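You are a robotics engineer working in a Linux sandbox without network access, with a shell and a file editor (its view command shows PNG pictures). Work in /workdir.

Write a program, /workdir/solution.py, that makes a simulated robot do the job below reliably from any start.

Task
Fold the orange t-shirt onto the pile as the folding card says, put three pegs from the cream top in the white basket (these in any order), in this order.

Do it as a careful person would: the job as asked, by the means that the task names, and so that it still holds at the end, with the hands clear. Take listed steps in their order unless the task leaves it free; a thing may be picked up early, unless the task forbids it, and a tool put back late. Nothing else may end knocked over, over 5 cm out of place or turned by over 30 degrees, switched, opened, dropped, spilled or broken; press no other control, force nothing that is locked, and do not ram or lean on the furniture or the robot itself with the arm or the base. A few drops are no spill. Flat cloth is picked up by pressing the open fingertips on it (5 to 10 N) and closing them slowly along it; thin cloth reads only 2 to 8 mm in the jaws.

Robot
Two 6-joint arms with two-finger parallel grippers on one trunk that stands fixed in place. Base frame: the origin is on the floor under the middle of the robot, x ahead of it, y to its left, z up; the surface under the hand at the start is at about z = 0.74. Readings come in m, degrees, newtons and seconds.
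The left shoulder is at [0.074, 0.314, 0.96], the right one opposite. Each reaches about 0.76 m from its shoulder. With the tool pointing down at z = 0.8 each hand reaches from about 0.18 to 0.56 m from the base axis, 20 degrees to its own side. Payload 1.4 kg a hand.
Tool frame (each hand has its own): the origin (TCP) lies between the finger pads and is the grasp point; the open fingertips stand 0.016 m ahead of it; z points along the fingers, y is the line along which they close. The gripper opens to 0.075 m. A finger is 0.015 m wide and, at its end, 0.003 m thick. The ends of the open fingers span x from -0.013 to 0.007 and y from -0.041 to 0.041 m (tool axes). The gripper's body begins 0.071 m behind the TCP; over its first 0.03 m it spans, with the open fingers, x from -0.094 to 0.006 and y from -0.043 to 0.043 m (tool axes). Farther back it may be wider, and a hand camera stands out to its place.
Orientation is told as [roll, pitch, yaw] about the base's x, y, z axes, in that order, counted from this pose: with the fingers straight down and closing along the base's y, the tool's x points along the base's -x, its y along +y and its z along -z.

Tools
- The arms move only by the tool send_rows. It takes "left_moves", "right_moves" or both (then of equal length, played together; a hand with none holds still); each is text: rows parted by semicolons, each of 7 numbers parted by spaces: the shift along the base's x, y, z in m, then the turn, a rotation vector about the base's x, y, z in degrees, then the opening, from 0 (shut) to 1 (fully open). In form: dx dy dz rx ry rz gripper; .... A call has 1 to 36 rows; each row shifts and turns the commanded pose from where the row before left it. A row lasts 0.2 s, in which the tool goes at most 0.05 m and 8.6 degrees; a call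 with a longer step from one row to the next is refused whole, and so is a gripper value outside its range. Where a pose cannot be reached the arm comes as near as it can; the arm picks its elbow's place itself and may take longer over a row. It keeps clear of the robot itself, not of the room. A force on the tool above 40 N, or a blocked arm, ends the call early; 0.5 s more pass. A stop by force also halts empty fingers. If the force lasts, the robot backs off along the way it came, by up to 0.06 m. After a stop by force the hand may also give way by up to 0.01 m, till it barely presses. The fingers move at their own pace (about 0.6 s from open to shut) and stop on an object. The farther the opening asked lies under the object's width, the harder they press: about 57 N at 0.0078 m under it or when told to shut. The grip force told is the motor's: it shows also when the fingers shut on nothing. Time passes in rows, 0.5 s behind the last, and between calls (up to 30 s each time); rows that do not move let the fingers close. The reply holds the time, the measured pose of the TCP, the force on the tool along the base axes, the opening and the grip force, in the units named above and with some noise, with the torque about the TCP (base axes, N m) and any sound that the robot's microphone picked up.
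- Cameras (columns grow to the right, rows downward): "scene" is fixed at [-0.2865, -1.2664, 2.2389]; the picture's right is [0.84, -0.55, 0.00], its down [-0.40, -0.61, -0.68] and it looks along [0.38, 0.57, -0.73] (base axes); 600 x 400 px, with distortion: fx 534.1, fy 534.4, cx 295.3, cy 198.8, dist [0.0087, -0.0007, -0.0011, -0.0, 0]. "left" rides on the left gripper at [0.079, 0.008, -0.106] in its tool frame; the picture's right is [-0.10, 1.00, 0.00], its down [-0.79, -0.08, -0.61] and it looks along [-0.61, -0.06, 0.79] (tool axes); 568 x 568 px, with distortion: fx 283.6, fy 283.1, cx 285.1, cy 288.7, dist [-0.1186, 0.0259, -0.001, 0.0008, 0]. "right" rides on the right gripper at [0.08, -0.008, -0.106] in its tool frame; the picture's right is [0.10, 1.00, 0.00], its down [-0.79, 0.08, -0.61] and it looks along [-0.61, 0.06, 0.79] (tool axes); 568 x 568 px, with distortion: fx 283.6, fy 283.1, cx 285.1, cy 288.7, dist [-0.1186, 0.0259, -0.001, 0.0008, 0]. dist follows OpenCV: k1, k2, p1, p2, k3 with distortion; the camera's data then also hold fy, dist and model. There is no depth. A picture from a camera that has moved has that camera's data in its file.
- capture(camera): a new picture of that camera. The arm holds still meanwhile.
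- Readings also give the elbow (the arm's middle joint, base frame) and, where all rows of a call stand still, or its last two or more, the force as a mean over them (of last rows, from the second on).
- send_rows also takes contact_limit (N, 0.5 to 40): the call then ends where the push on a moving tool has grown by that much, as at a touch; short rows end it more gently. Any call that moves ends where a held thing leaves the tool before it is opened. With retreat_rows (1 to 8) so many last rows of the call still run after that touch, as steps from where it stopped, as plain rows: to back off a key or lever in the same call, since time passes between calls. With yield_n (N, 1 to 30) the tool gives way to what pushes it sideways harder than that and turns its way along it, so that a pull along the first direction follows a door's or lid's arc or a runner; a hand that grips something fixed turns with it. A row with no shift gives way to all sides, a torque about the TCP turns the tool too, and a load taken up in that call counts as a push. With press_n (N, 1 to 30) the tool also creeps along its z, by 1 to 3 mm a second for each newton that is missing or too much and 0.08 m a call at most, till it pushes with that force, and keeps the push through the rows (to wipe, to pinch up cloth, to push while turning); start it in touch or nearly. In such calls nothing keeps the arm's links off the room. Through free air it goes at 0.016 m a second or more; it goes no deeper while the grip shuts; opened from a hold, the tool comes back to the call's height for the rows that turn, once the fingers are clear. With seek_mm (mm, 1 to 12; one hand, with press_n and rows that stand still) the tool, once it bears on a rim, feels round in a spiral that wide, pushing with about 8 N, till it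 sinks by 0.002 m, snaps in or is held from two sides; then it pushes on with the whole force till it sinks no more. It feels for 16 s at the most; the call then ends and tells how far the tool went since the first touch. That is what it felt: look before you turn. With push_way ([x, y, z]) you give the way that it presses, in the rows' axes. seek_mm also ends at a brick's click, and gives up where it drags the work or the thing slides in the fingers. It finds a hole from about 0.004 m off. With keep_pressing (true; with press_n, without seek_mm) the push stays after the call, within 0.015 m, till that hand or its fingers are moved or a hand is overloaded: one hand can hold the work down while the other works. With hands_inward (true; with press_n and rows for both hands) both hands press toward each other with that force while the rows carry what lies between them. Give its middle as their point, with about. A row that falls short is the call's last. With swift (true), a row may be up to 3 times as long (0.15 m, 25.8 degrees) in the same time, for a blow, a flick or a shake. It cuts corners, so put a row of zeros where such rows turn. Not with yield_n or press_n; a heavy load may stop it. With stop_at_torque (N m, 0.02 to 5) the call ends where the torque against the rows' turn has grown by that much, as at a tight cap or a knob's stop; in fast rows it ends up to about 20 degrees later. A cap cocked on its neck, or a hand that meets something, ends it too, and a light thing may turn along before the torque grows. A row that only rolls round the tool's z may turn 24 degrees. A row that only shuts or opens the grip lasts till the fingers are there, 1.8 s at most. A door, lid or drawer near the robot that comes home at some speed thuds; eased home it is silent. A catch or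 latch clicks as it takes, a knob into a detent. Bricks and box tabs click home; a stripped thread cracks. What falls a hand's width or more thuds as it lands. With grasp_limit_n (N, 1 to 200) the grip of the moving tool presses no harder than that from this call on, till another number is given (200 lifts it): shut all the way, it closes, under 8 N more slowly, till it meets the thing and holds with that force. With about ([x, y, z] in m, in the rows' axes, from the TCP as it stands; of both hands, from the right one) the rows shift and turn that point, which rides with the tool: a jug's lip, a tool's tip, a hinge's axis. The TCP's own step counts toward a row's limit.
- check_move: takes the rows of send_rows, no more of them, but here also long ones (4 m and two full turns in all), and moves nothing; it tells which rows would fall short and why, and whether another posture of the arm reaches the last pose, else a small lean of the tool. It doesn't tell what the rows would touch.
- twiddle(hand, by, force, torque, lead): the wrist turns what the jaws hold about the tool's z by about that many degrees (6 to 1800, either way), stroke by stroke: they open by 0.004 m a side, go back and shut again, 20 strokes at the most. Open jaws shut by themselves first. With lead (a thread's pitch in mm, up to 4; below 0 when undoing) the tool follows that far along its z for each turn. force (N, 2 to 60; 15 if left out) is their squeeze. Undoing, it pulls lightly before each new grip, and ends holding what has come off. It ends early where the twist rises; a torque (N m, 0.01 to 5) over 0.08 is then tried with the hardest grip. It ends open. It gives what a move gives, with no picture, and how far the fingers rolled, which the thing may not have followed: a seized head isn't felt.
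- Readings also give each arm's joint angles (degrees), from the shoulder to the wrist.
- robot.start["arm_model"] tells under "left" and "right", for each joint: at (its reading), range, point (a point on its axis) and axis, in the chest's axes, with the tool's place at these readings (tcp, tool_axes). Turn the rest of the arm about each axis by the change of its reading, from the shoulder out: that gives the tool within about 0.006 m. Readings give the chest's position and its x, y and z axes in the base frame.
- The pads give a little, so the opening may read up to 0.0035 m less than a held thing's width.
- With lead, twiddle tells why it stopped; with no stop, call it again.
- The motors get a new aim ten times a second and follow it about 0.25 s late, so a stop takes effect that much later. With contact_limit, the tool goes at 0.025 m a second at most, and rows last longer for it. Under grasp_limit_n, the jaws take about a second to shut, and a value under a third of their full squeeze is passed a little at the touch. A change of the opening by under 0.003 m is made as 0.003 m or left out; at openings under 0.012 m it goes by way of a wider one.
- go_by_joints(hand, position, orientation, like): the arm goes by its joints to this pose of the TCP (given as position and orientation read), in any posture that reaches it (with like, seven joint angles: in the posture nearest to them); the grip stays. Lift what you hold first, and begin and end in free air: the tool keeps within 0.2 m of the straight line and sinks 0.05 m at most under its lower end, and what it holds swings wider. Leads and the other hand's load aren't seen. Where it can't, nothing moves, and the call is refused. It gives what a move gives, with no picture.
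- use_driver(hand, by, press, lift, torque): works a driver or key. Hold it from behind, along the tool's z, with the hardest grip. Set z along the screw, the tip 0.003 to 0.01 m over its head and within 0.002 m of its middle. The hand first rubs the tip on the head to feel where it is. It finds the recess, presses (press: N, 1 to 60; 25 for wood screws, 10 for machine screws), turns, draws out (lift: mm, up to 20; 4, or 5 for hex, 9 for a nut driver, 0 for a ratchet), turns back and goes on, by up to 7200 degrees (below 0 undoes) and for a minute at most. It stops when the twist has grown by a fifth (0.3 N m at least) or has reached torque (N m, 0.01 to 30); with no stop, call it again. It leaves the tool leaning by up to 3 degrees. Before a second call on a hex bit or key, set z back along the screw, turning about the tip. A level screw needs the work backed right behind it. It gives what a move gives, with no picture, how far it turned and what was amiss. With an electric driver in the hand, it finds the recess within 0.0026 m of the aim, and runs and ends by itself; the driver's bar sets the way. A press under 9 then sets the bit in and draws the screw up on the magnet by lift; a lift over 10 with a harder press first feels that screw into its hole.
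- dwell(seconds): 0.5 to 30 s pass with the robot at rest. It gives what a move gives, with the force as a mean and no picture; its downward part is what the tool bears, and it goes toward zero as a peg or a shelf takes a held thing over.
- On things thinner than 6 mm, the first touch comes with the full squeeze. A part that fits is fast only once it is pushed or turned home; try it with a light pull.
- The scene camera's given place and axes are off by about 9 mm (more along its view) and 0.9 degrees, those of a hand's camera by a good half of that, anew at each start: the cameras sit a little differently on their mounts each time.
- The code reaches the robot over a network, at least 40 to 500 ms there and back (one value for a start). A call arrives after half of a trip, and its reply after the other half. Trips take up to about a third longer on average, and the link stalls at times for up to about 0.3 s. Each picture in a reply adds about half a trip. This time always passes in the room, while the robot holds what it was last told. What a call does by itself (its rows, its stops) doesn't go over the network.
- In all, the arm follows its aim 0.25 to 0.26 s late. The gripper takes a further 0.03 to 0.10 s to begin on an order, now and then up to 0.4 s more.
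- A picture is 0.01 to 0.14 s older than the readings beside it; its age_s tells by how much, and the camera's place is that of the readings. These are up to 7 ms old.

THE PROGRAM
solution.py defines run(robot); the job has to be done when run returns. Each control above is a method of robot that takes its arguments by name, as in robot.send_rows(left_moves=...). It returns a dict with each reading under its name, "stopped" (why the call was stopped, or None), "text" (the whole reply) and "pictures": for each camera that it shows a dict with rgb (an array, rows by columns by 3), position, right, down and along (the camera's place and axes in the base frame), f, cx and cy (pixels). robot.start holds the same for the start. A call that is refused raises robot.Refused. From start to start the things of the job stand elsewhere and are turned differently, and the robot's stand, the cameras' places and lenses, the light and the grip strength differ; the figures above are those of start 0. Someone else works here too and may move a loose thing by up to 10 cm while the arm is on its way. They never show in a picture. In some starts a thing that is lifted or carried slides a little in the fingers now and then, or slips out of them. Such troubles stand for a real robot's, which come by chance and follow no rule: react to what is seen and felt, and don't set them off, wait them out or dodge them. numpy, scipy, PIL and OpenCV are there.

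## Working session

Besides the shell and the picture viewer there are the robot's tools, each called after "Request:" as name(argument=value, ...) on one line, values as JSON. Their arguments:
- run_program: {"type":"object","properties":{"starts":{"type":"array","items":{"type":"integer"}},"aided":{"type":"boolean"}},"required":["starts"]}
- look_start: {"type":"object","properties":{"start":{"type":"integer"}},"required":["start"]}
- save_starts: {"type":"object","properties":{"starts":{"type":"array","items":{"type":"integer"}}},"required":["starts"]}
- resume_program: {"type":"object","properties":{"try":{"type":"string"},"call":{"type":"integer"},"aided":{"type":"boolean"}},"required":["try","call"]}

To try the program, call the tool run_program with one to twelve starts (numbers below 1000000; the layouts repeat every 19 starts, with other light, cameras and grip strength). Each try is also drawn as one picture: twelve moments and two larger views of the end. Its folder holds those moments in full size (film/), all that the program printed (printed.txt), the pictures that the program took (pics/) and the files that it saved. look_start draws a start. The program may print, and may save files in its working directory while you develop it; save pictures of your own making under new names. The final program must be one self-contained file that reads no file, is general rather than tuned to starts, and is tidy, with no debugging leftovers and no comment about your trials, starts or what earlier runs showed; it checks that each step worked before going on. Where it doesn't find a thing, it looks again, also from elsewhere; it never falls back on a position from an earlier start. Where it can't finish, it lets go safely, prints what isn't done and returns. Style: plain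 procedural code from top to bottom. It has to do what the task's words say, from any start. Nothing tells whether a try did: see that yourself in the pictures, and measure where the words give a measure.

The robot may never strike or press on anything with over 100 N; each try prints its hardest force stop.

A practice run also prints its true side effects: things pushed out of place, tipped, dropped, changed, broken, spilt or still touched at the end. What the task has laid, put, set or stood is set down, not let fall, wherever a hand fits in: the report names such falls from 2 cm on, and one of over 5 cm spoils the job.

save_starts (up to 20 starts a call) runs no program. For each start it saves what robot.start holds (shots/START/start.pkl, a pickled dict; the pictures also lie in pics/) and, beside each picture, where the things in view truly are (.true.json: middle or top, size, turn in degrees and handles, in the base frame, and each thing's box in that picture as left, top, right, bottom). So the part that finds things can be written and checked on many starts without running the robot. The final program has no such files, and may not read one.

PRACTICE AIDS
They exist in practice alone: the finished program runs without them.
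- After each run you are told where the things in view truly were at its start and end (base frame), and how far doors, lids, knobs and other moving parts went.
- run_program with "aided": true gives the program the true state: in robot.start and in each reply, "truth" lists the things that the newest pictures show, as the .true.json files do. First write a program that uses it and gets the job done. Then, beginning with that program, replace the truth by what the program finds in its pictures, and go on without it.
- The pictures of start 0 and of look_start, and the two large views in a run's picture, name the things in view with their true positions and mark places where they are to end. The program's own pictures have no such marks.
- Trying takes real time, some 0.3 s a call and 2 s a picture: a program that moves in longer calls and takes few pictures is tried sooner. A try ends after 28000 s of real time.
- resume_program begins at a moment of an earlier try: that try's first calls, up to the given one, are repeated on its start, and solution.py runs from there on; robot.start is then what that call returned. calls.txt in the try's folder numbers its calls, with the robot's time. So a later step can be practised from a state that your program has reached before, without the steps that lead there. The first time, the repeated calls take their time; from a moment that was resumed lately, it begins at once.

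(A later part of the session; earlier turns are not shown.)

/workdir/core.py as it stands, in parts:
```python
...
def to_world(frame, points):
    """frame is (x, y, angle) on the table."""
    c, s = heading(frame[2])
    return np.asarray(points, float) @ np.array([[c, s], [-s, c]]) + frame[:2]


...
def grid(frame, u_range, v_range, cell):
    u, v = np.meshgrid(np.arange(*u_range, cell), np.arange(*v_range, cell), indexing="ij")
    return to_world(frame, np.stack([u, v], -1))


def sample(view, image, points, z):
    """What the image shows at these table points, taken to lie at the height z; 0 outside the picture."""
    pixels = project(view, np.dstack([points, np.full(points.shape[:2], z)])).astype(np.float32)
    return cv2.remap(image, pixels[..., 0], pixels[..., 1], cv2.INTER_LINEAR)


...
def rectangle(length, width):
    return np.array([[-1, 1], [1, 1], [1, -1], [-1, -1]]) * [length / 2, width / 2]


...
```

```bash
cd /workdir; cat obs.py row.py top.py tr.py; for s in 38 60 36 27 33 40; do echo "=== $s"; grep -v '^  #' runs/018_start$s/say.txt | grep -vE '^(above|down|variant|slid)' | cut -c1-200; done
```

```text
# obs.py out cols zoom y0,y1,x0,x1 tags runs... : upright crops of hand-camera shots
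import sys,pickle
from core import *
out,nc,z=sys.argv[1],int(sys.argv[2]),float(sys.argv[3]); y0,y1,x0,x1=map(int,sys.argv[4].split(',')); T=[]
for run in sys.argv[6:]:
    S=pickle.load(open(run+'/shots.pkl','rb'))
    for sp in sys.argv[5].split(','):
        tag,_,cam=sp.partition(':')
        for t,v in S:
            if t==tag and v['name']!='scene' and (not cam or v['name']==cam):
                im=np.ascontiguousarray(cv2.resize(v['rgb'][::-1,::-1][y0:y1,x0:x1],None,fx=z,fy=z,interpolation=cv2.INTER_CUBIC))
                cv2.putText(im,run.split('start')[-1]+' '+t+' '+v['name'][0],(3,13),0,0.45,(0,255,255),1); T.append(im)
while len(T)%nc: T.append(T[0]*0)
cv2.imwrite(out,np.vstack([np.hstack(T[i:i+nc]) for i in range(0,len(T),nc)])[:,:,::-1])
# row.py out zoom y0,y1,x0,x1 tag[:cam[:index]],.. runs... : one row a run, one shot a tag
import sys,pickle
from core import *
out,z=sys.argv[1],float(sys.argv[2]); y0,y1,x0,x1=map(int,sys.argv[3].split(',')); R=[]
for run in sys.argv[5:]:
    S=pickle.load(open(run+'/shots.pkl','rb')); T=[]
    for sp in sys.argv[4].split(','):
        tag,cam,i=(sp.split(':')+['',''])[:3]
        V=[v for t,v in S if t==tag and v['name']!='scene' and (not cam or v['name']==cam)]
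        im=V[int(i or 0)]['rgb'] if len(V)>int(i or 0) else np.zeros((568,568,3),np.uint8)
        im=np.ascontiguousarray(cv2.resize(im[::-1,::-1][y0:y1,x0:x1],None,fx=z,fy=z,interpolation=cv2.INTER_CUBIC))
        cv2.putText(im,run.split('start')[-1]+' '+tag,(3,13),0,0.45,(0,255,255),1); T.append(im)
    R.append(np.hstack(T))
cv2.imwrite(out,np.vstack(R)[:,:,::-1])
# top.py out cols cell tags runs... : mosaic top view of all views with a tag (fingers masked)
import sys,pickle,os
from core import *
XR=eval(os.environ.get('XR','(0.17,0.62)'));YR=eval(os.environ.get('YR','(-0.28,0.3)'));Z=float(os.environ.get('Z',.748))
out,nc,cell=sys.argv[1],int(sys.argv[2]),float(sys.argv[3]);T=[]
for run in sys.argv[5:]:
    S=pickle.load(open(run+'/shots.pkl','rb'))
    for tag in sys.argv[4].split(','):
        G=grid(np.zeros(3),XR,YR,cell); best=np.full(G.shape[:2],-1e9); im=np.zeros(G.shape[:2]+(3,),np.uint8)
        for t,v in S:
            if t!=tag: continue
            c=sample(v,v['rgb'],G,Z); dark=cv2.dilate((c.max(-1)<70).astype(np.uint8),np.ones((5,5)))
            sc=-np.linalg.norm(G-v['place'][:2],axis=-1)-dark*5; m=sc>best; im[m]=c[m]; best[m]=sc[m]
        im=np.ascontiguousarray(im[::-1,::-1]); cv2.putText(im,run.split('start')[-1]+' '+tag,(3,13),0,0.45,(0,255,255),1); T.append(im)
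while len(T)%nc: T.append(T[0]*0)
cv2.imwrite(out,np.vstack([np.hstack(T[i:i+nc]) for i in range(0,len(T),nc)])[:,:,::-1])
# tr.py runs... : truth of the shirt at each mark and at the end
import pickle,sys,re,numpy as np
for run in sys.argv[1:]:
    L=pickle.load(open(run+'/log.pkl','rb')); marks=dict(re.findall(r'MARK (\w+) call (\d+)',open(run+'/say.txt').read())); marks['end']=len(L)-1
    o=[]
    for tag,n in marks.items():
        for a,b,c in L[:int(n)+1][::-1]:
            T=[t for t in c.get('truth',[]) if t['name']=='orange t-shirt' and 'centre' in t]
            if T: t=T[0]; o.append(f"{tag} {1000*(t['centre'][2]-.74):.0f}/{1000*(t['top_z']-.74):.0f}"); break
    print(run[-9:],' | '.join(o),'open',t['lies_open'])
=== 38
calibrated 0.72136676 [211, 261, 126, 155, 35, 232, 360, 194, 246, 222, 216] [array([0.3869, 0.0462, 0.7419]), array([ 0.3858, -0.1952,  0.7421])]
ROUGH PILE [ 0.4    -0.4921  0.0071] 0.764229 [-6.6942  0.492   8.1568]
MARK survey call 25
grasp left 0.0 0.5 lean 9 yaw 63
grasp right 0.0 0.0 lean 0 yaw -268
pinched [0.0034, 0.0032] l [ 3.7 -2.9  2.5] rot [ 0.4 -0.6 -0.1] r [11.1  1.8 -0.7] rot [ 1.3 -0.5 -1.1]
end l [ 1.3 -7.5  7. ] rot [0.5 0.4 0.3] r [8.3 1.5 4.3] rot [ 0.7 -0.1 -0.4]
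NEAR [0.0894 0.0991]
MARK near call 37
far flap place 0.011999999999999993 [-0.145  0.02 ] 89.99999999999999
SLID [ 7.5403  1.6247 10.5106]
MARK slid call 45
grasp left 0.0 0.28 lean 21 yaw -73
grasp right 0.0 0.0 lean 0 yaw -269
pinched [0.0025, 0.004] l [-9.  -1.7  0.8] rot [ 0.9  0.4 -0.1] r [-8.4  0.2 -0.5] rot [-1.5  0.1 -0.7]
end l [-6.2  1.8 -4.5] rot [ 0.4  0.1 -0.4] r [-0.6 -1.3 -0.6] rot [0.2 0.2 0.3]
WIDTH [0.1853 0.1957]
MARK far call 54
folding place 0.124 [ 0.236  -0.0343  0.    ] [0.1338 0.04  ]
WIDTH [0.1617 0.1977]
TURNED [ -0.2794  13.8886 -97.6453]
MARK turned call 62
pinched [0.0, 0.0033] l [ 7.7 -2.1  4.9] rot [-1.9  1.1 -0.2] r [10.4  0.2  2.2] rot [ 2.1  1.  -1. ]
pinched [0.0016] l [ 9.1 -2.9  4.6] rot [-1.8  0.9  0.1]
half end l [-6.5  5.5 -4.3] rot [ 1.1  1.  -0.6] r [-9.3  0.8 -1.2] rot [-0.7  0.3  0.2]
Traceback (most recent call last):
  File "solution.py", line 1188, in run
    _run(Spy(robot))
    ~~~~^^^^^^^^^^^^
  File "solution.py", line 1111, in run
    packet = half_fold(job, strip)
  File "solution.py", line 997, in half_fold
    let_go(job, HANDS, heading(strip[2]))
    ~~~~~~^^^^^^^^^^^^^^^^^^^^^^^^^^^^^^^
  File "solution.py", line 614, in let_go
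    raise Trouble("the cloth has slipped out of the fingers")
<run_path>.Trouble: the cloth has slipped out of the fingers

=== 60
calibrated 0.7976627 [276, 205, 115, 149, 73, 353, 255, 228, 223, 217, 232] [array([0.3883, 0.1196, 0.7421]), array([ 0.3887, -0.1237,  0.7418])]
ROUGH PILE [ 0.3743 -0.3807  0.1206] 0.76019907 [  0.989    9.3367 -40.5302]
MARK survey call 25
grasp left 0.0 0.0 lean 0 yaw -90
grasp right 0.0 0.28 lean 5 yaw -74
pinched [0.0028, 0.0028] l [ 7.1 -1.5  0.5] rot [-0.9 -0.5  0.6] r [ 2.6 -2.5 -0.8] rot [-0.2 -1.2  0.4]
end l [ 5.6 -1.1  4.1] rot [-0.7  0.1  0.4] r [0.7 3.5 4.4] rot [-0.1  0.1 -0.4]
NEAR [0.089  0.0985]
MARK near call 36
far flap place 0.0 [-0.1453  0.    ] 270.0
SLID [ 10.955   -3.2953 -31.1636]
MARK slid call 44
grasp left 0.0 0.0 lean 0 yaw -92
grasp right 0.0 0.28 lean 16 yaw 72
pinched [0.0025, 0.0023] l [-5.7  0.7  0.9] rot [1.4 0.2 0.4] r [-7.1  0.5  1.5] rot [-1.4 -0.1 -0. ]
end l [ 1.3 -0.9  0.8] rot [-0.3  0.  -0.5] r [-2.6 -1.9 -5.4] rot [-0.6 -0.2 -0.1]
WIDTH [0.1844 0.1987]
MARK far call 52
folding place 0.12 [ 0.236   0.0318 -0.    ] [0.1306 0.    ]
WIDTH [0.1546 0.1982]
TURNED [ 2.1427 -9.6258 83.9968]
MARK turned call 60
pinched [0.0016, 0.0016] l [ 9.4 -0.3  3.1] rot [-1.9  0.8  0.2] r [9.1 2.1 1.8] rot [ 1.8  0.8 -0.4]
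half end l [-3.2 -2.6  1.2] rot [ 0.9  0.9 -0.6] r [-7.8 -2.6 -6.5] rot [-2.3  1.2  1.1]
PACKET [0.3563 0.0183 0.128 ] [ -7.5919 -14.433   43.9577] 290 [0.0956 0.0932] [0.1006 0.0949]
MARK half call 70
lining up 0.218388444307823 [0.214  0.0028 0.1206] [-142.3184  -15.5113   -7.3221] bend 0.0 distance 0.39999999999999997
PACKET [0.2117 0.0023 0.1273] [-2.2899 -0.5184  6.7152] 210 [0.0967 0.0867] [0.0968 0.095 ]
MARK staged call 78
PILE [ 0.3784 -0.3783  0.129 ] [4.1354 2.3587 8.3229] 111 [  5.1243  11.6954 -32.2072]
pinched [0.0053] r [-0.1  4.   0.7] rot [-1.7  0.6 -0.6]
towed r [ 3.4  2.5 -2.8] rot [-0.4  0.1  0.2]
towed r [-2.5  2.8 -1.5] rot [-0.5  0.2  0.4]
towed r [-1.3  5.8  3.6] rot [-1.2  1.  -0.3]
MARK done call 95
PILE MOVED [ -1.4188 -33.7469  67.1138]
=== 36
calibrated 0.80415934 [170, 229, 129, 158, 62, 202, 310, 163, 254, 194, 209] [array([0.4134, 0.0087, 0.7418]), array([ 0.4127, -0.2332,  0.7419])]
ROUGH PILE [ 0.4759 -0.5205 -0.2772] 0.7945542 [ -1.8772   4.7653 -23.7884]
MARK survey call 26
grasp left 0.0 0.28 lean 0 yaw -100
grasp right 0.0 0.0 lean 0 yaw -84
pinched [0.0022, 0.003] l [ 7.7 -1.4  0.9] rot [-1.3 -0.1  0.4] r [ 1.9 -0.4  0.7] rot [-0.2  0.  -0.4]
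end l [ 2.6 -1.1  3.3] rot [-0.4  0.2  0.5] r [ 2.7 -0.3  4.5] rot [-0.6  0.2  0.3]
NEAR [0.083  0.1137]
MARK near call 38
far flap place 0.09826520296279415 [-0.1811  0.06  ] 89.99999999999999
SLID [12.0508 -4.0513 23.1107]
MARK slid call 46
grasp left 0.0 0.28 lean 28 yaw -73
grasp right 0.0 0.0 lean 0 yaw -269
pinched [0.0023, 0.0036] l [-8.5 -2.5  0.1] rot [ 1.4  0.6 -1. ] r [-13.6   0.9  -1.7] rot [-3.  -0.3  0. ]
end l [-1.3 -1.  -3.2] rot [ 0.4 -0.3 -0.4] r [ 2.9 -0.6  2. ] rot [ 0.3 -0.   0.5]
WIDTH [0.187  0.2184]
MARK far call 55
folding place 0.5922828196761591 [ 0.2463 -0.0251 -0.15  ] [0.1414 0.04  ]
WIDTH [0.142  0.2181]
TURNED [  10.6182   23.5139 -155.5023]
MARK turned call 63
pinched [0.0014, 0.0036] l [ 5.  -0.8  1.8] rot [-1.2  0.8 -0.3] r [ 3.7 -1.4  2.2] rot [1.8 0.6 0.4]
half end l [-5.7  0.   0.2] rot [ 1.4  0.7 -0.2] r [-0.8  2.5  1.5] rot [ 0.4 -0.   0.4]
PACKET [ 0.3706 -0.0619 -0.2544] [ -6.6716 -22.3372  51.1272] 204 [0.1248 0.1048] [0.1008 0.092 ]
MARK half call 74
lining up 0.4122560695956238 [ 0.4218 -0.0629  0.0228] [ 51.1466  -1.0092 277.1466] bend 0.2999999999999998 distance 0.43011237350528003
PACKET [ 0.4189 -0.0589 -0.0076] [ -2.8742   3.9879 -30.4064] 191 [0.1133 0.0992] [0.1022 0.0913]
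MARK staged call 82
PILE [ 0.4799 -0.5179 -0.2973] [  4.0545   2.5946 -20.0317] 120 [  2.1773   7.3599 -43.8201]
pinched [0.0061] r [0.9 0.9 0.9] rot [-0.2 -0.1 -0. ]
towed r [ 0.1 -1.3 -1.9] rot [ 0.4 -0.1  0.2]
towed r [-3.   1.3 -9.8] rot [-0.1  1.2 -0.4]
towed r [4.8 1.7 8.4] rot [ 0.2 -0.1 -0.5]
MARK done call 100
PILE MOVED [ -8.3863 -30.3044 148.5398]
=== 27
calibrated 0.87158495 [271, 211, 154, 127, 154, 363, 226, 226, 211, 226, 195] [array([0.3793, 0.1167, 0.7421]), array([ 0.3808, -0.126 ,  0.7419])]
ROUGH PILE [ 0.3632 -0.3447  0.2158] 0.7341267 [  2.8411   9.813  -18.6073]
MARK survey call 25
grasp left 0.0 0.0 lean 0 yaw -89
grasp right 0.0 0.28 lean 7 yaw -73
pinched [0.0028, 0.0036] l [ 4.9 -1.5 -0.7] rot [-0.7 -0.2  0.3] r [4.  0.4 0.3] rot [-0.2 -1.   0.2]
end l [ 4.3 -2.4  3. ] rot [-0.4  0.2  0.4] r [2.8 5.6 4.5] rot [-0.1  0.5 -0.3]
NEAR [0.09   0.1025]
MARK near call 36
far flap place 0.0 [-0.1318  0.    ] 270.0
SLID [  8.9601  -1.0555 -21.2926]
MARK slid call 44
grasp left 0.0 0.0 lean 0 yaw -91
grasp right 0.0 0.28 lean 16 yaw 73
pinched [0.0028, 0.002] l [-7.3 -0.4 -0.4] rot [1.5 0.  0.3] r [-9.2  0.8  0.6] rot [-1.2  0.8  0. ]
end l [-0.3  1.7 -1.2] rot [-0.1 -0.  -0.2] r [-2.1  1.3 -3.9] rot [-0.7 -0.4  0.2]
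WIDTH [0.1875 0.1997]
MARK far call 52
folding place 0.12 [ 0.236   0.0219 -0.    ] [0.137 0.   ]
WIDTH [0.1523 0.2025]
TURNED [  1.3423 -12.7311  94.7396]
MARK turned call 60
pinched [0.0, 0.0017] l [ 5.9 -1.4  2.4] rot [-1.7  0.6 -0.1] r [8.2 2.3 2.6] rot [ 1.7  0.7 -0.4]
pinched [0.002] l [ 6.4 -0.9  2.5] rot [-1.3  0.6  0.3]
half end l [-0.6 -1.4 -1.3] rot [ 0.3  0.7 -0.3] r [-2.   0.7  0.4] rot [-0.7  1.   0.5]
PACKET [0.3535 0.0256 0.0532] [ -9.4972   4.5609 -41.5704] 241 [0.0971 0.0951] [0.1028 0.0962]
MARK half call 75
lining up 0.3691014284605517 [0.2043 0.0483 0.0158] [-149.2232   22.6384  -37.3373] bend -0.20000000000000018 distance 0.41996668332936565
PACKET [0.204  0.0451 0.0327] [-0.2859 -3.1724 16.8183] 209 [0.0975 0.0915] [0.095  0.0962]
MARK staged call 83
PILE [ 0.369  -0.3444  0.1981] [  5.8383   0.3313 -17.7647] 92 [  8.6793  10.1444 -36.372 ]
pinched [0.0042] r [-0.5  2.7  2. ] rot [-0.2  0.6 -0.5]
pinched [0.0034] r [-1.8 -3.9  1.3] rot [ 0.7  1.  -0.4]
pinched [0.0034] r [-3.1 -7.1  1. ] rot [ 2.   1.  -0.4]
Traceback (most recent call last):
  File "solution.py", line 1188, in run
    _run(Spy(robot))
    ~~~~^^^^^^^^^^^^
  File "solution.py", line 1122, in run
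    tow(job, packet, right_edge, np.r_[to_world(pile, [-0.113, 0]), pile[2]])
    ~~~^^^^^^^^^^^^^^^^^^^^^^^^^^^^^^^^^^^^^^^^^^^^^^^^^^^^^^^^^^^^^^^^^^^^^^
  File "solution.py", line 1065, in tow
    xy, axes, _ = pinch(job, [hand], lambda _, attempt: side_grasp(job, packet, right_edge, goal, attempt), VAR["least"], CLOTH + 0.002, 0.06)[hand]
                  ~~~~~^^^^^^^^^^^^^^^^^^^^^^^^^^^^^^^^^^^^^^^^^^^^^^^^^^^^^^^^^^^^^^^^^^^^^^^^^^^^^^^^^^^^^^^^^^^^^^^^^^^^^^^^^^^^^^^^^^^^^^^
  File "solution.py", line 608, in pinch
    raise Trouble("the fingers do not get hold of the cloth")
<run_path>.Trouble: the fingers do not get hold of the cloth

=== 33
calibrated 0.7770647 [163, 196, 147, 172, 53, 223, 291, 209, 233, 206, 117] [array([ 0.4769, -0.04  ,  0.7418]), array([ 0.4783, -0.2864,  0.7421])]
ROUGH PILE [ 0.5449 -0.598   0.2062] 0.78115696 [ -4.7815  -0.1761 -51.774 ]
MARK survey call 25
grasp left 0.0 0.28 lean 5 yaw -93
grasp right 0.0 0.0 lean 0 yaw -77
pinched [0.0038, 0.005] l [ 5.8 -0.5 -0. ] rot [-1.4 -0.5  0.7] r [ 5.  -0.1 -0.3] rot [-1.1  0.1  0.5]
end l [-1.5 -0.1 -3.8] rot [ 0.4 -0.2  0.1] r [ 3.6 -0.2  4.5] rot [-1.   0.4  0.5]
NEAR [0.0846 0.0994]
MARK near call 37
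far flap place 0.5096870802816424 [-0.1277  0.08  ] 110.62648062470964
SLID [ 6.9276 -4.6841  4.2354]
MARK slid call 45
grasp left 0.0 0.28 lean 32 yaw -53
grasp right 0.0 0.4 lean 39 yaw -46
pinched [0.0016, 0.0038] l [-5.9 -2.7 -1.8] rot [ 1.2 -0.1 -0.4] r [-4.3 -5.   1.7] rot [ 1.  -0.2 -1.1]
end l [-1.  -2.1 -6.4] rot [ 0.3 -0.7 -0.2] r [ 1.6 -1.1  2.1] rot [ 0.1 -0.6 -0.2]
WIDTH [0.1787 0.2   ]
MARK far call 54
folding place 0.8918235488961745 [ 0.2873 -0.0472 -0.15  ] [0.0797 0.04  ]
WIDTH [0.1876 0.1937]
TURNED [  1.8037  -2.8165 -11.9696]
MARK turned call 62
pinched [0.0041, 0.0016] l [ 7.2 -1.1  3.3] rot [-1.8  1.   0.3] r [9.1 1.3 3.8] rot [ 1.7  0.5 -0.6]
half end l [-3.3 -3.6  2. ] rot [ 1.   0.2 -0.5] r [4.4 2.4 1.1] rot [ 0.5  0.4 -0. ]
PACKET [ 0.4119 -0.0786 -0.1893] [ -1.734   -8.2603 -27.3356] 246 [0.119  0.0878] [0.0988 0.0887]
MARK half call 73
lining up 0.23820275939905022 [ 0.4034 -0.0721 -0.0938] [-8.5327  6.4806 95.5101] bend -0.2999999999999998 distance 0.5498876264947196
PACKET [ 0.4032 -0.0779 -0.0499] [-0.2075 -5.7663 43.9026] 245 [0.1106 0.0872] [0.0984 0.0887]
MARK staged call 81
PILE [ 0.5487 -0.5944  0.219 ] [ 3.7618  3.5923 12.7914] 104 [ -1.0196   3.4162 -38.9825]
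pinched [0.0081] r [0.1 5.9 1.8] rot [-2.3  0.7 -0.3]
towed r [ 4.5 -5.7 -8. ] rot [-0.5 -0.2  0.2]
towed r [-4.4  6.4 -5. ] rot [-2.3  1.1  0.7]
towed r [ 7.5 -3.6 10.4] rot [-0.7 -0.5  0.2]
MARK done call 99
PILE MOVED [  9.2916 -23.3053  56.4358]
=== 40
calibrated 0.8764473 [173, 331, 107, 180, 92, 212, 349, 236, 275, 188, 233] [array([ 0.395 , -0.1465,  0.7419]), array([ 0.3961, -0.3909,  0.742 ])]
ROUGH PILE [ 0.4676 -0.656  -0.2654] 0.80134934 [ -1.9129   8.9639 -36.0905]
MARK survey call 25
grasp left 0.0 0.0 lean 9 yaw -93
grasp right 0.0 0.0 lean 0 yaw -93
pinched [0.0043, 0.006] l [ 4.1 -1.3  0.2] rot [-0.4 -0.6  0.6] r [ 6.2 -1.8  0.7] rot [-1.2  0.2  0.1]
end l [-1.4  1.3 -2.1] rot [ 0.8 -0.2  0.2] r [ 3.5 -1.2  3.9] rot [-0.8  0.4  0.4]
NEAR [0.0914 0.0874]
MARK near call 36
far flap place 0.4879856580152292 [-0.0944  0.14  ] 103.75098708313975
SLID [ -4.9548  -4.8195 -18.7865]
MARK slid call 44
grasp left 0.0 0.28 lean 30 yaw -61
grasp right 0.0 0.0 lean 0 yaw -77
pinched [0.0022, 0.0034] l [-7.5 -1.7 -0. ] rot [1.3 1.2 0. ] r [-7.7  0.  -0.2] rot [ 1.6 -0.1  0.1]
end l [ 0.5 -3.   2.2] rot [ 0.5 -0.4 -0.3] r [-3.1  2.9 -2.8] rot [ 0.   0.6 -0.6]
WIDTH [0.1935 0.2012]
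MARK far call 52
folding place 0.4000000000000001 [ 0.236  -0.1734  0.    ] [0.0944 0.    ]
WIDTH [0.1912 0.1977]
TURNED [ -5.3937   5.8913 -47.4199]
MARK turned call 60
pinched [0.0017, 0.0017] l [ 6.7 -1.2  3.2] rot [-2.2  0.2  0.2] r [ 9.6 -1.3  1.4] rot [0.6 0.8 0.2]
half end l [-5.3  1.  -1.1] rot [ 0.9  1.2 -0.6] r [6.9 2.5 2.7] rot [ 0.2  0.1 -0.5]
PACKET [ 0.3575 -0.1839 -0.0505] [  0.8367 -10.3714  -3.033 ] 181 [0.1126 0.0881] [0.1104 0.09  ]
MARK half call 70
lining up 0.4150996950678833 [ 0.388  -0.177   0.1346] [ 30.4531   6.8261 185.0659] bend 0.3999999999999999 distance 0.45026613384098774
PACKET [ 0.383  -0.1886  0.1845] [ -4.9957 -11.6084  49.9215] 211 [0.1075 0.0833] [0.1034 0.0914]
MARK staged call 78
PILE [ 0.4703 -0.6569 -0.2661] [ 2.6873 -0.947  -0.7466] 108 [  0.7744   8.0169 -36.8371]
pinched [0.0058] r [-0.   5.3  0.6] rot [-1.7  0.1 -0.4]
towed r [ -1.5  -2.7 -11. ] rot [-0.7  1.2 -0.2]
towed r [ 1.8  3.2 -9.5] rot [-1.5  0.5 -0.8]
towed r [ 4.6  0.8 15.8] rot [-0.6 -0.6 -0.7]
MARK done call 95
PILE MOVED [ -1.7792 -10.0145  19.3838]
```

```bash
cd /workdir && R="runs/018_start38 runs/018_start60 runs/018_start36 runs/018_start27 runs/018_start33 runs/018_start40"; python3 tr.py $R; XR="(0.17,0.80)" YR="(-0.45,0.33)" python3 top.py v/a.png 4 0.002 near,slid,far,turned runs/018_start38 runs/018_start60 runs/018_start36 ; XR="(0.17,0.80)" YR="(-0.45,0.33)" python3 top.py v/b.png 4 0.002 near,slid,far,turned runs/018_start27 runs/018_start33 runs/018_start40
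```

```text
8_start38 survey 2/7 | near 4/20 | slid 4/20 | far 6/29 | turned 7/28 | end 15/72 open 0.31
8_start60 survey 2/7 | near 4/22 | slid 4/22 | far 6/26 | turned 7/25 | half 13/44 | staged 13/41 | done 50/78 | end 50/78 open 0.28
8_start36 survey 2/7 | near 4/19 | slid 4/19 | far 6/31 | turned 7/31 | half 14/40 | staged 13/40 | done 48/79 | end 48/79 open 0.27
8_start27 survey 2/7 | near 4/21 | slid 4/21 | far 7/32 | turned 7/30 | half 15/49 | staged 14/48 | end 14/46 open 0.28
8_start33 survey 2/7 | near 4/21 | slid 4/20 | far 7/31 | turned 6/28 | half 13/39 | staged 13/35 | done 55/90 | end 55/90 open 0.27
8_start40 survey 2/7 | near 4/22 | slid 4/22 | far 7/28 | turned 6/28 | half 13/45 | staged 13/47 | done 54/84 | end 54/84 open 0.29
```

View /workdir/v/a.png

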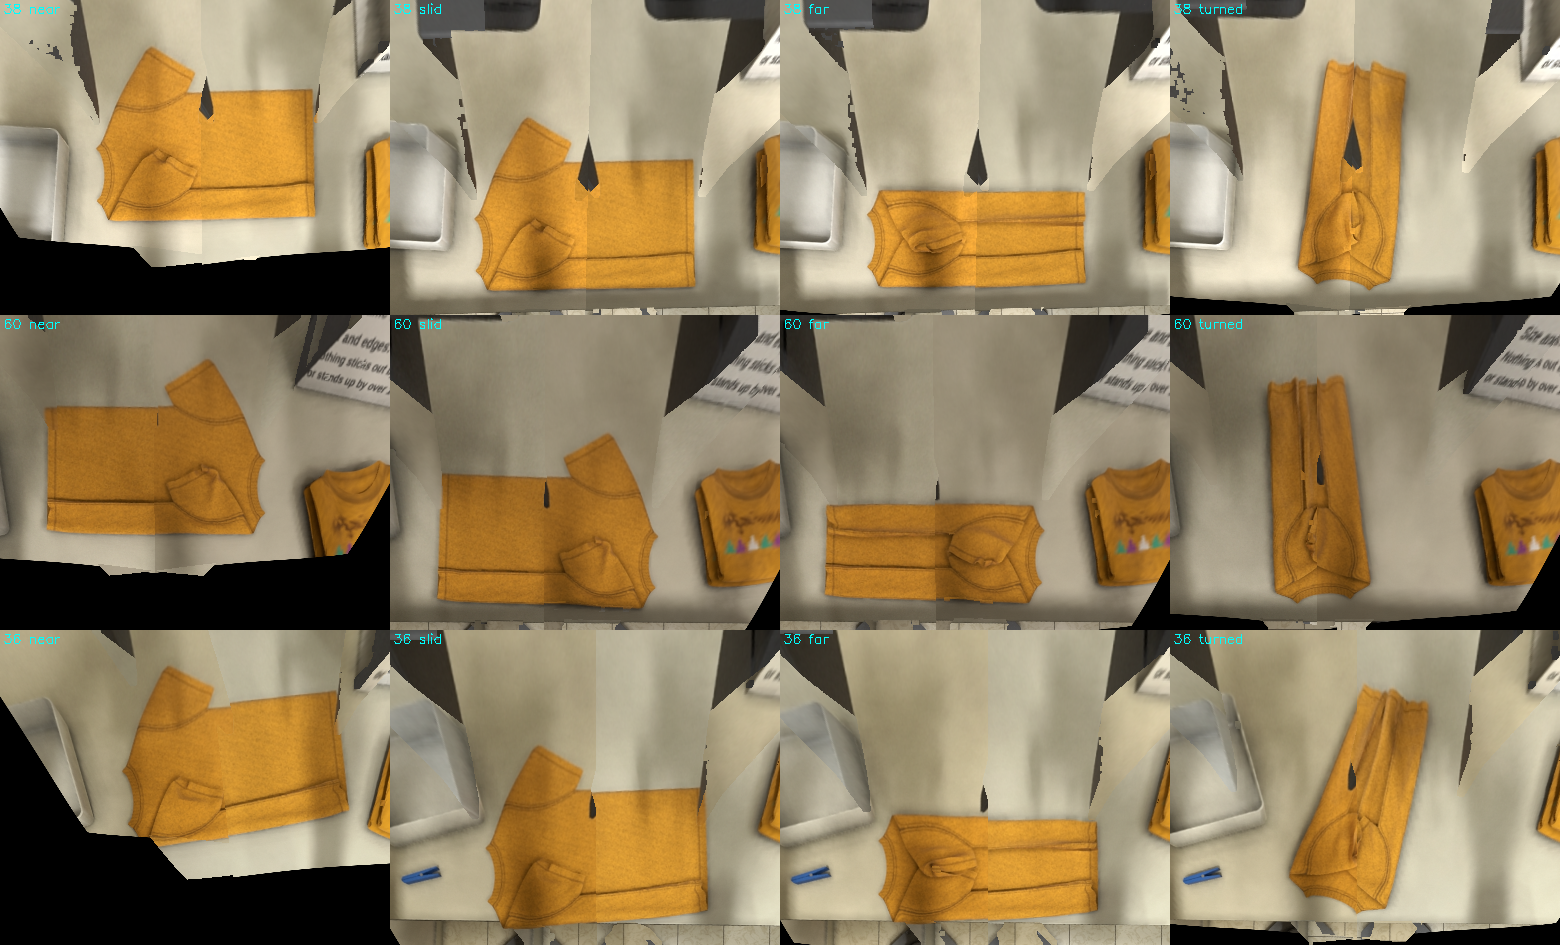

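View /workdir/v/b.png

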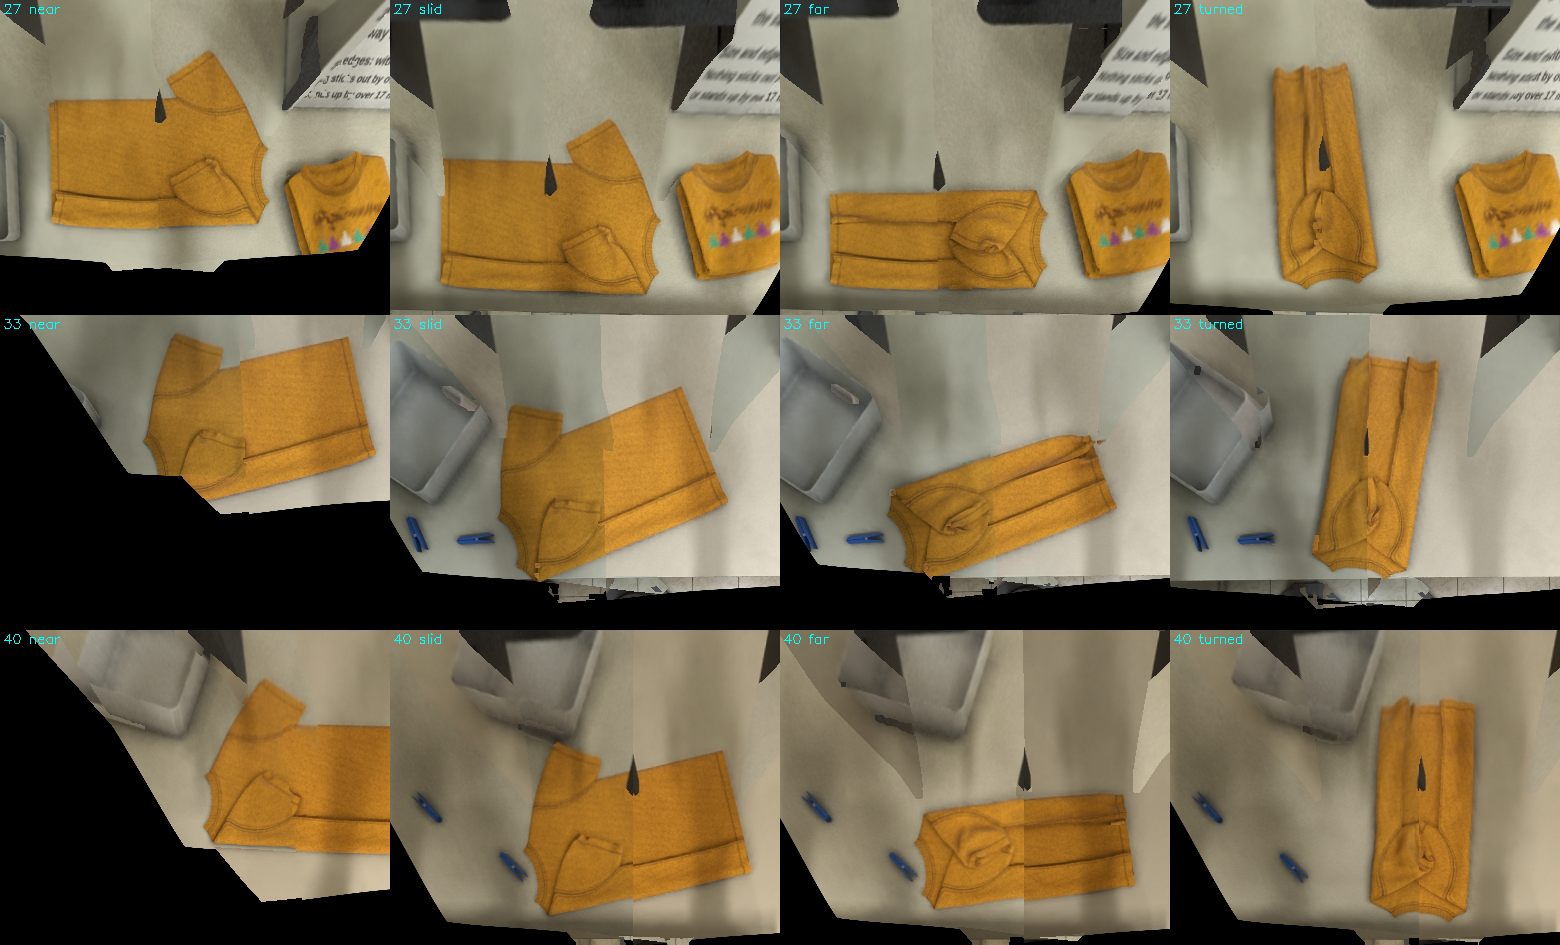

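```bash
cd /workdir && R="runs/018_start38 runs/018_start60 runs/018_start36 runs/018_start27 runs/018_start33 runs/018_start40"; python3 row.py v/a.png 0.62 40,480,60,508 up,packet:left,packet:right,tow::0,tow::1,tow::2 $R; python3 row.py v/b.png 0.9 60,420,100,468 staged:right,done::0,done::1 runs/018_start60 runs/018_start36 runs/018_start33 runs/018_start40
```

```text
(no output)
```

View /workdir/v/a.png

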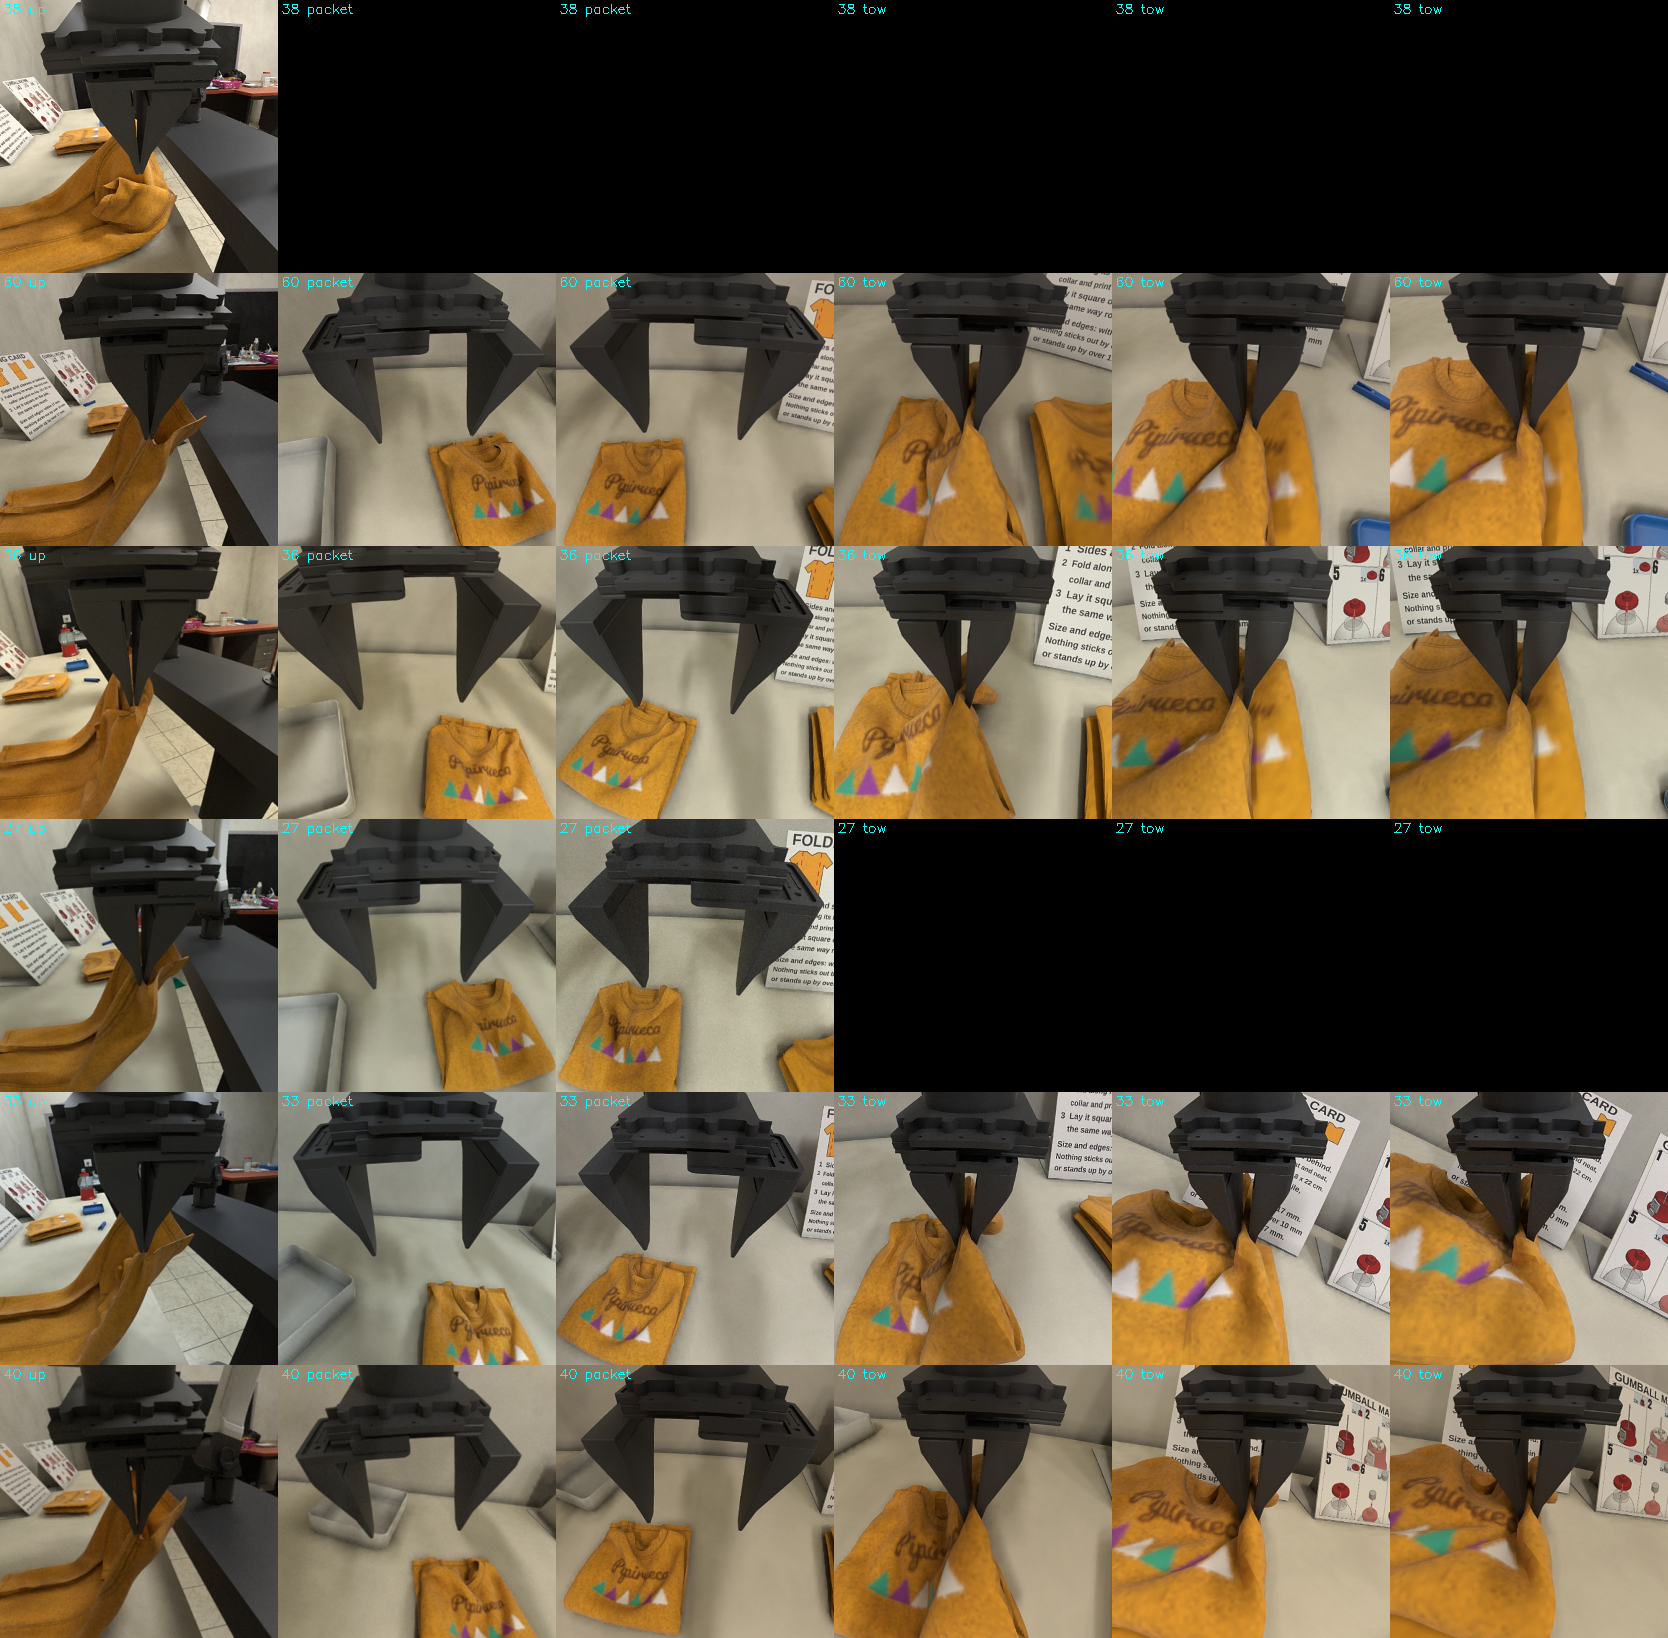

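View /workdir/v/b.png

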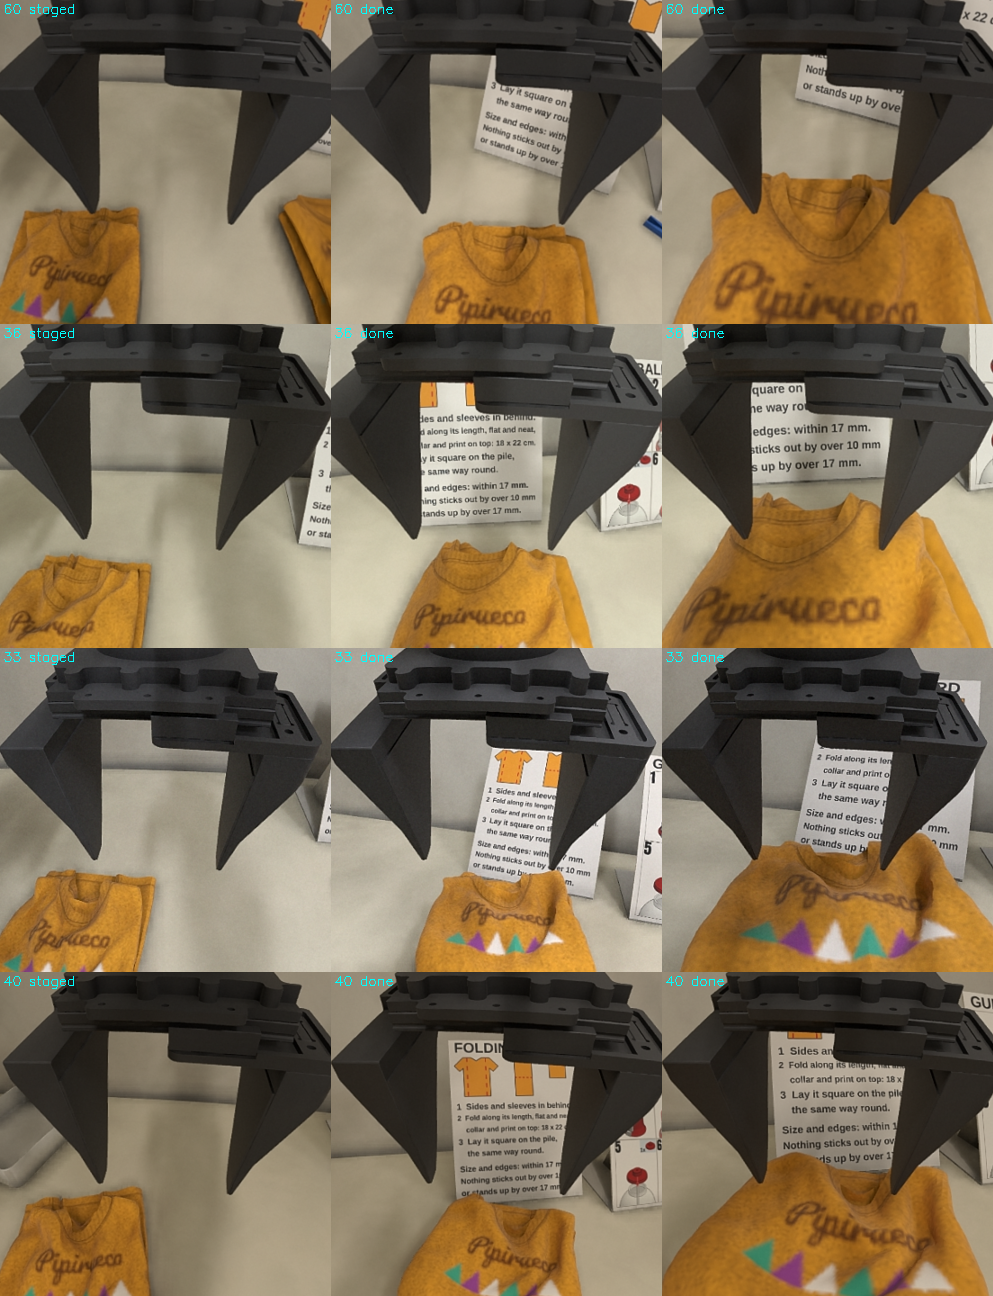

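```bash
cd /workdir && cat > ctop.py <<'E'
# ctop.py out cols cell tags runs... : top view centred on the truth of the shirt, for each single view with the tag (tag[:cam[:idx]])
import sys,pickle,os
from core import *
out,nc,cell=sys.argv[1],int(sys.argv[2]),float(sys.argv[3]);T=[]; H=float(os.environ.get('H',.16))
for run in sys.argv[5:]:
    S=pickle.load(open(run+'/shots.pkl','rb'))
    for sp in sys.argv[4].split(','):
        tag,cam,i=(sp.split(':')+['',''])[:3]
        V=[v for t,v in S if t==tag and v['name']!='scene' and (not cam or v['name']==cam)]
        if len(V)<=int(i or 0): T.append(np.zeros((len(np.arange(-H,H,cell)),)*2+(3,),np.uint8)); continue
        v=V[int(i or 0)]; Z=.80 if tag in('done','patted','fixed') else .77 if tag=='pile' else .755
        m={'done':'done','patted':'done','fixed':'done','pile':'done','packet':'half'}.get(tag,tag)
        try:
            _,_,ex=pickle.load(open(f'{run}/mark_{m}.pkl','rb'))
            f=ex['pile'] if 'pile' in ex else np.r_[to_world(ex['shirt'],[.11,0]),ex['shirt'][2]]
        except FileNotFoundError: f=np.array([.4,0,0])
        G=grid(f,(-H,H),(-H,H),cell); im=np.ascontiguousarray(sample(v,v['rgb'],G,Z)[::-1,::-1])
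        n=im.shape[0]; cv2.rectangle(im,(int(n/2-.0945/cell),int(n/2-.1145/cell)),(int(n/2+.0945/cell),int(n/2+.1145/cell)),(0,255,255),1)
        cv2.putText(im,run.split('start')[-1]+' '+tag,(3,13),0,0.45,(0,255,255),1); T.append(im)
while len(T)%nc: T.append(T[0]*0)
cv2.imwrite(out,np.vstack([np.hstack(T[i:i+nc]) for i in range(0,len(T),nc)])[:,:,::-1])
E
python3 ctop.py v/a.png 5 0.001 packet:left,packet:right,staged:right,pile,done runs/018_start60 runs/018_start36 runs/018_start27 runs/018_start33 runs/018_start40
```

```text
(no output)
```

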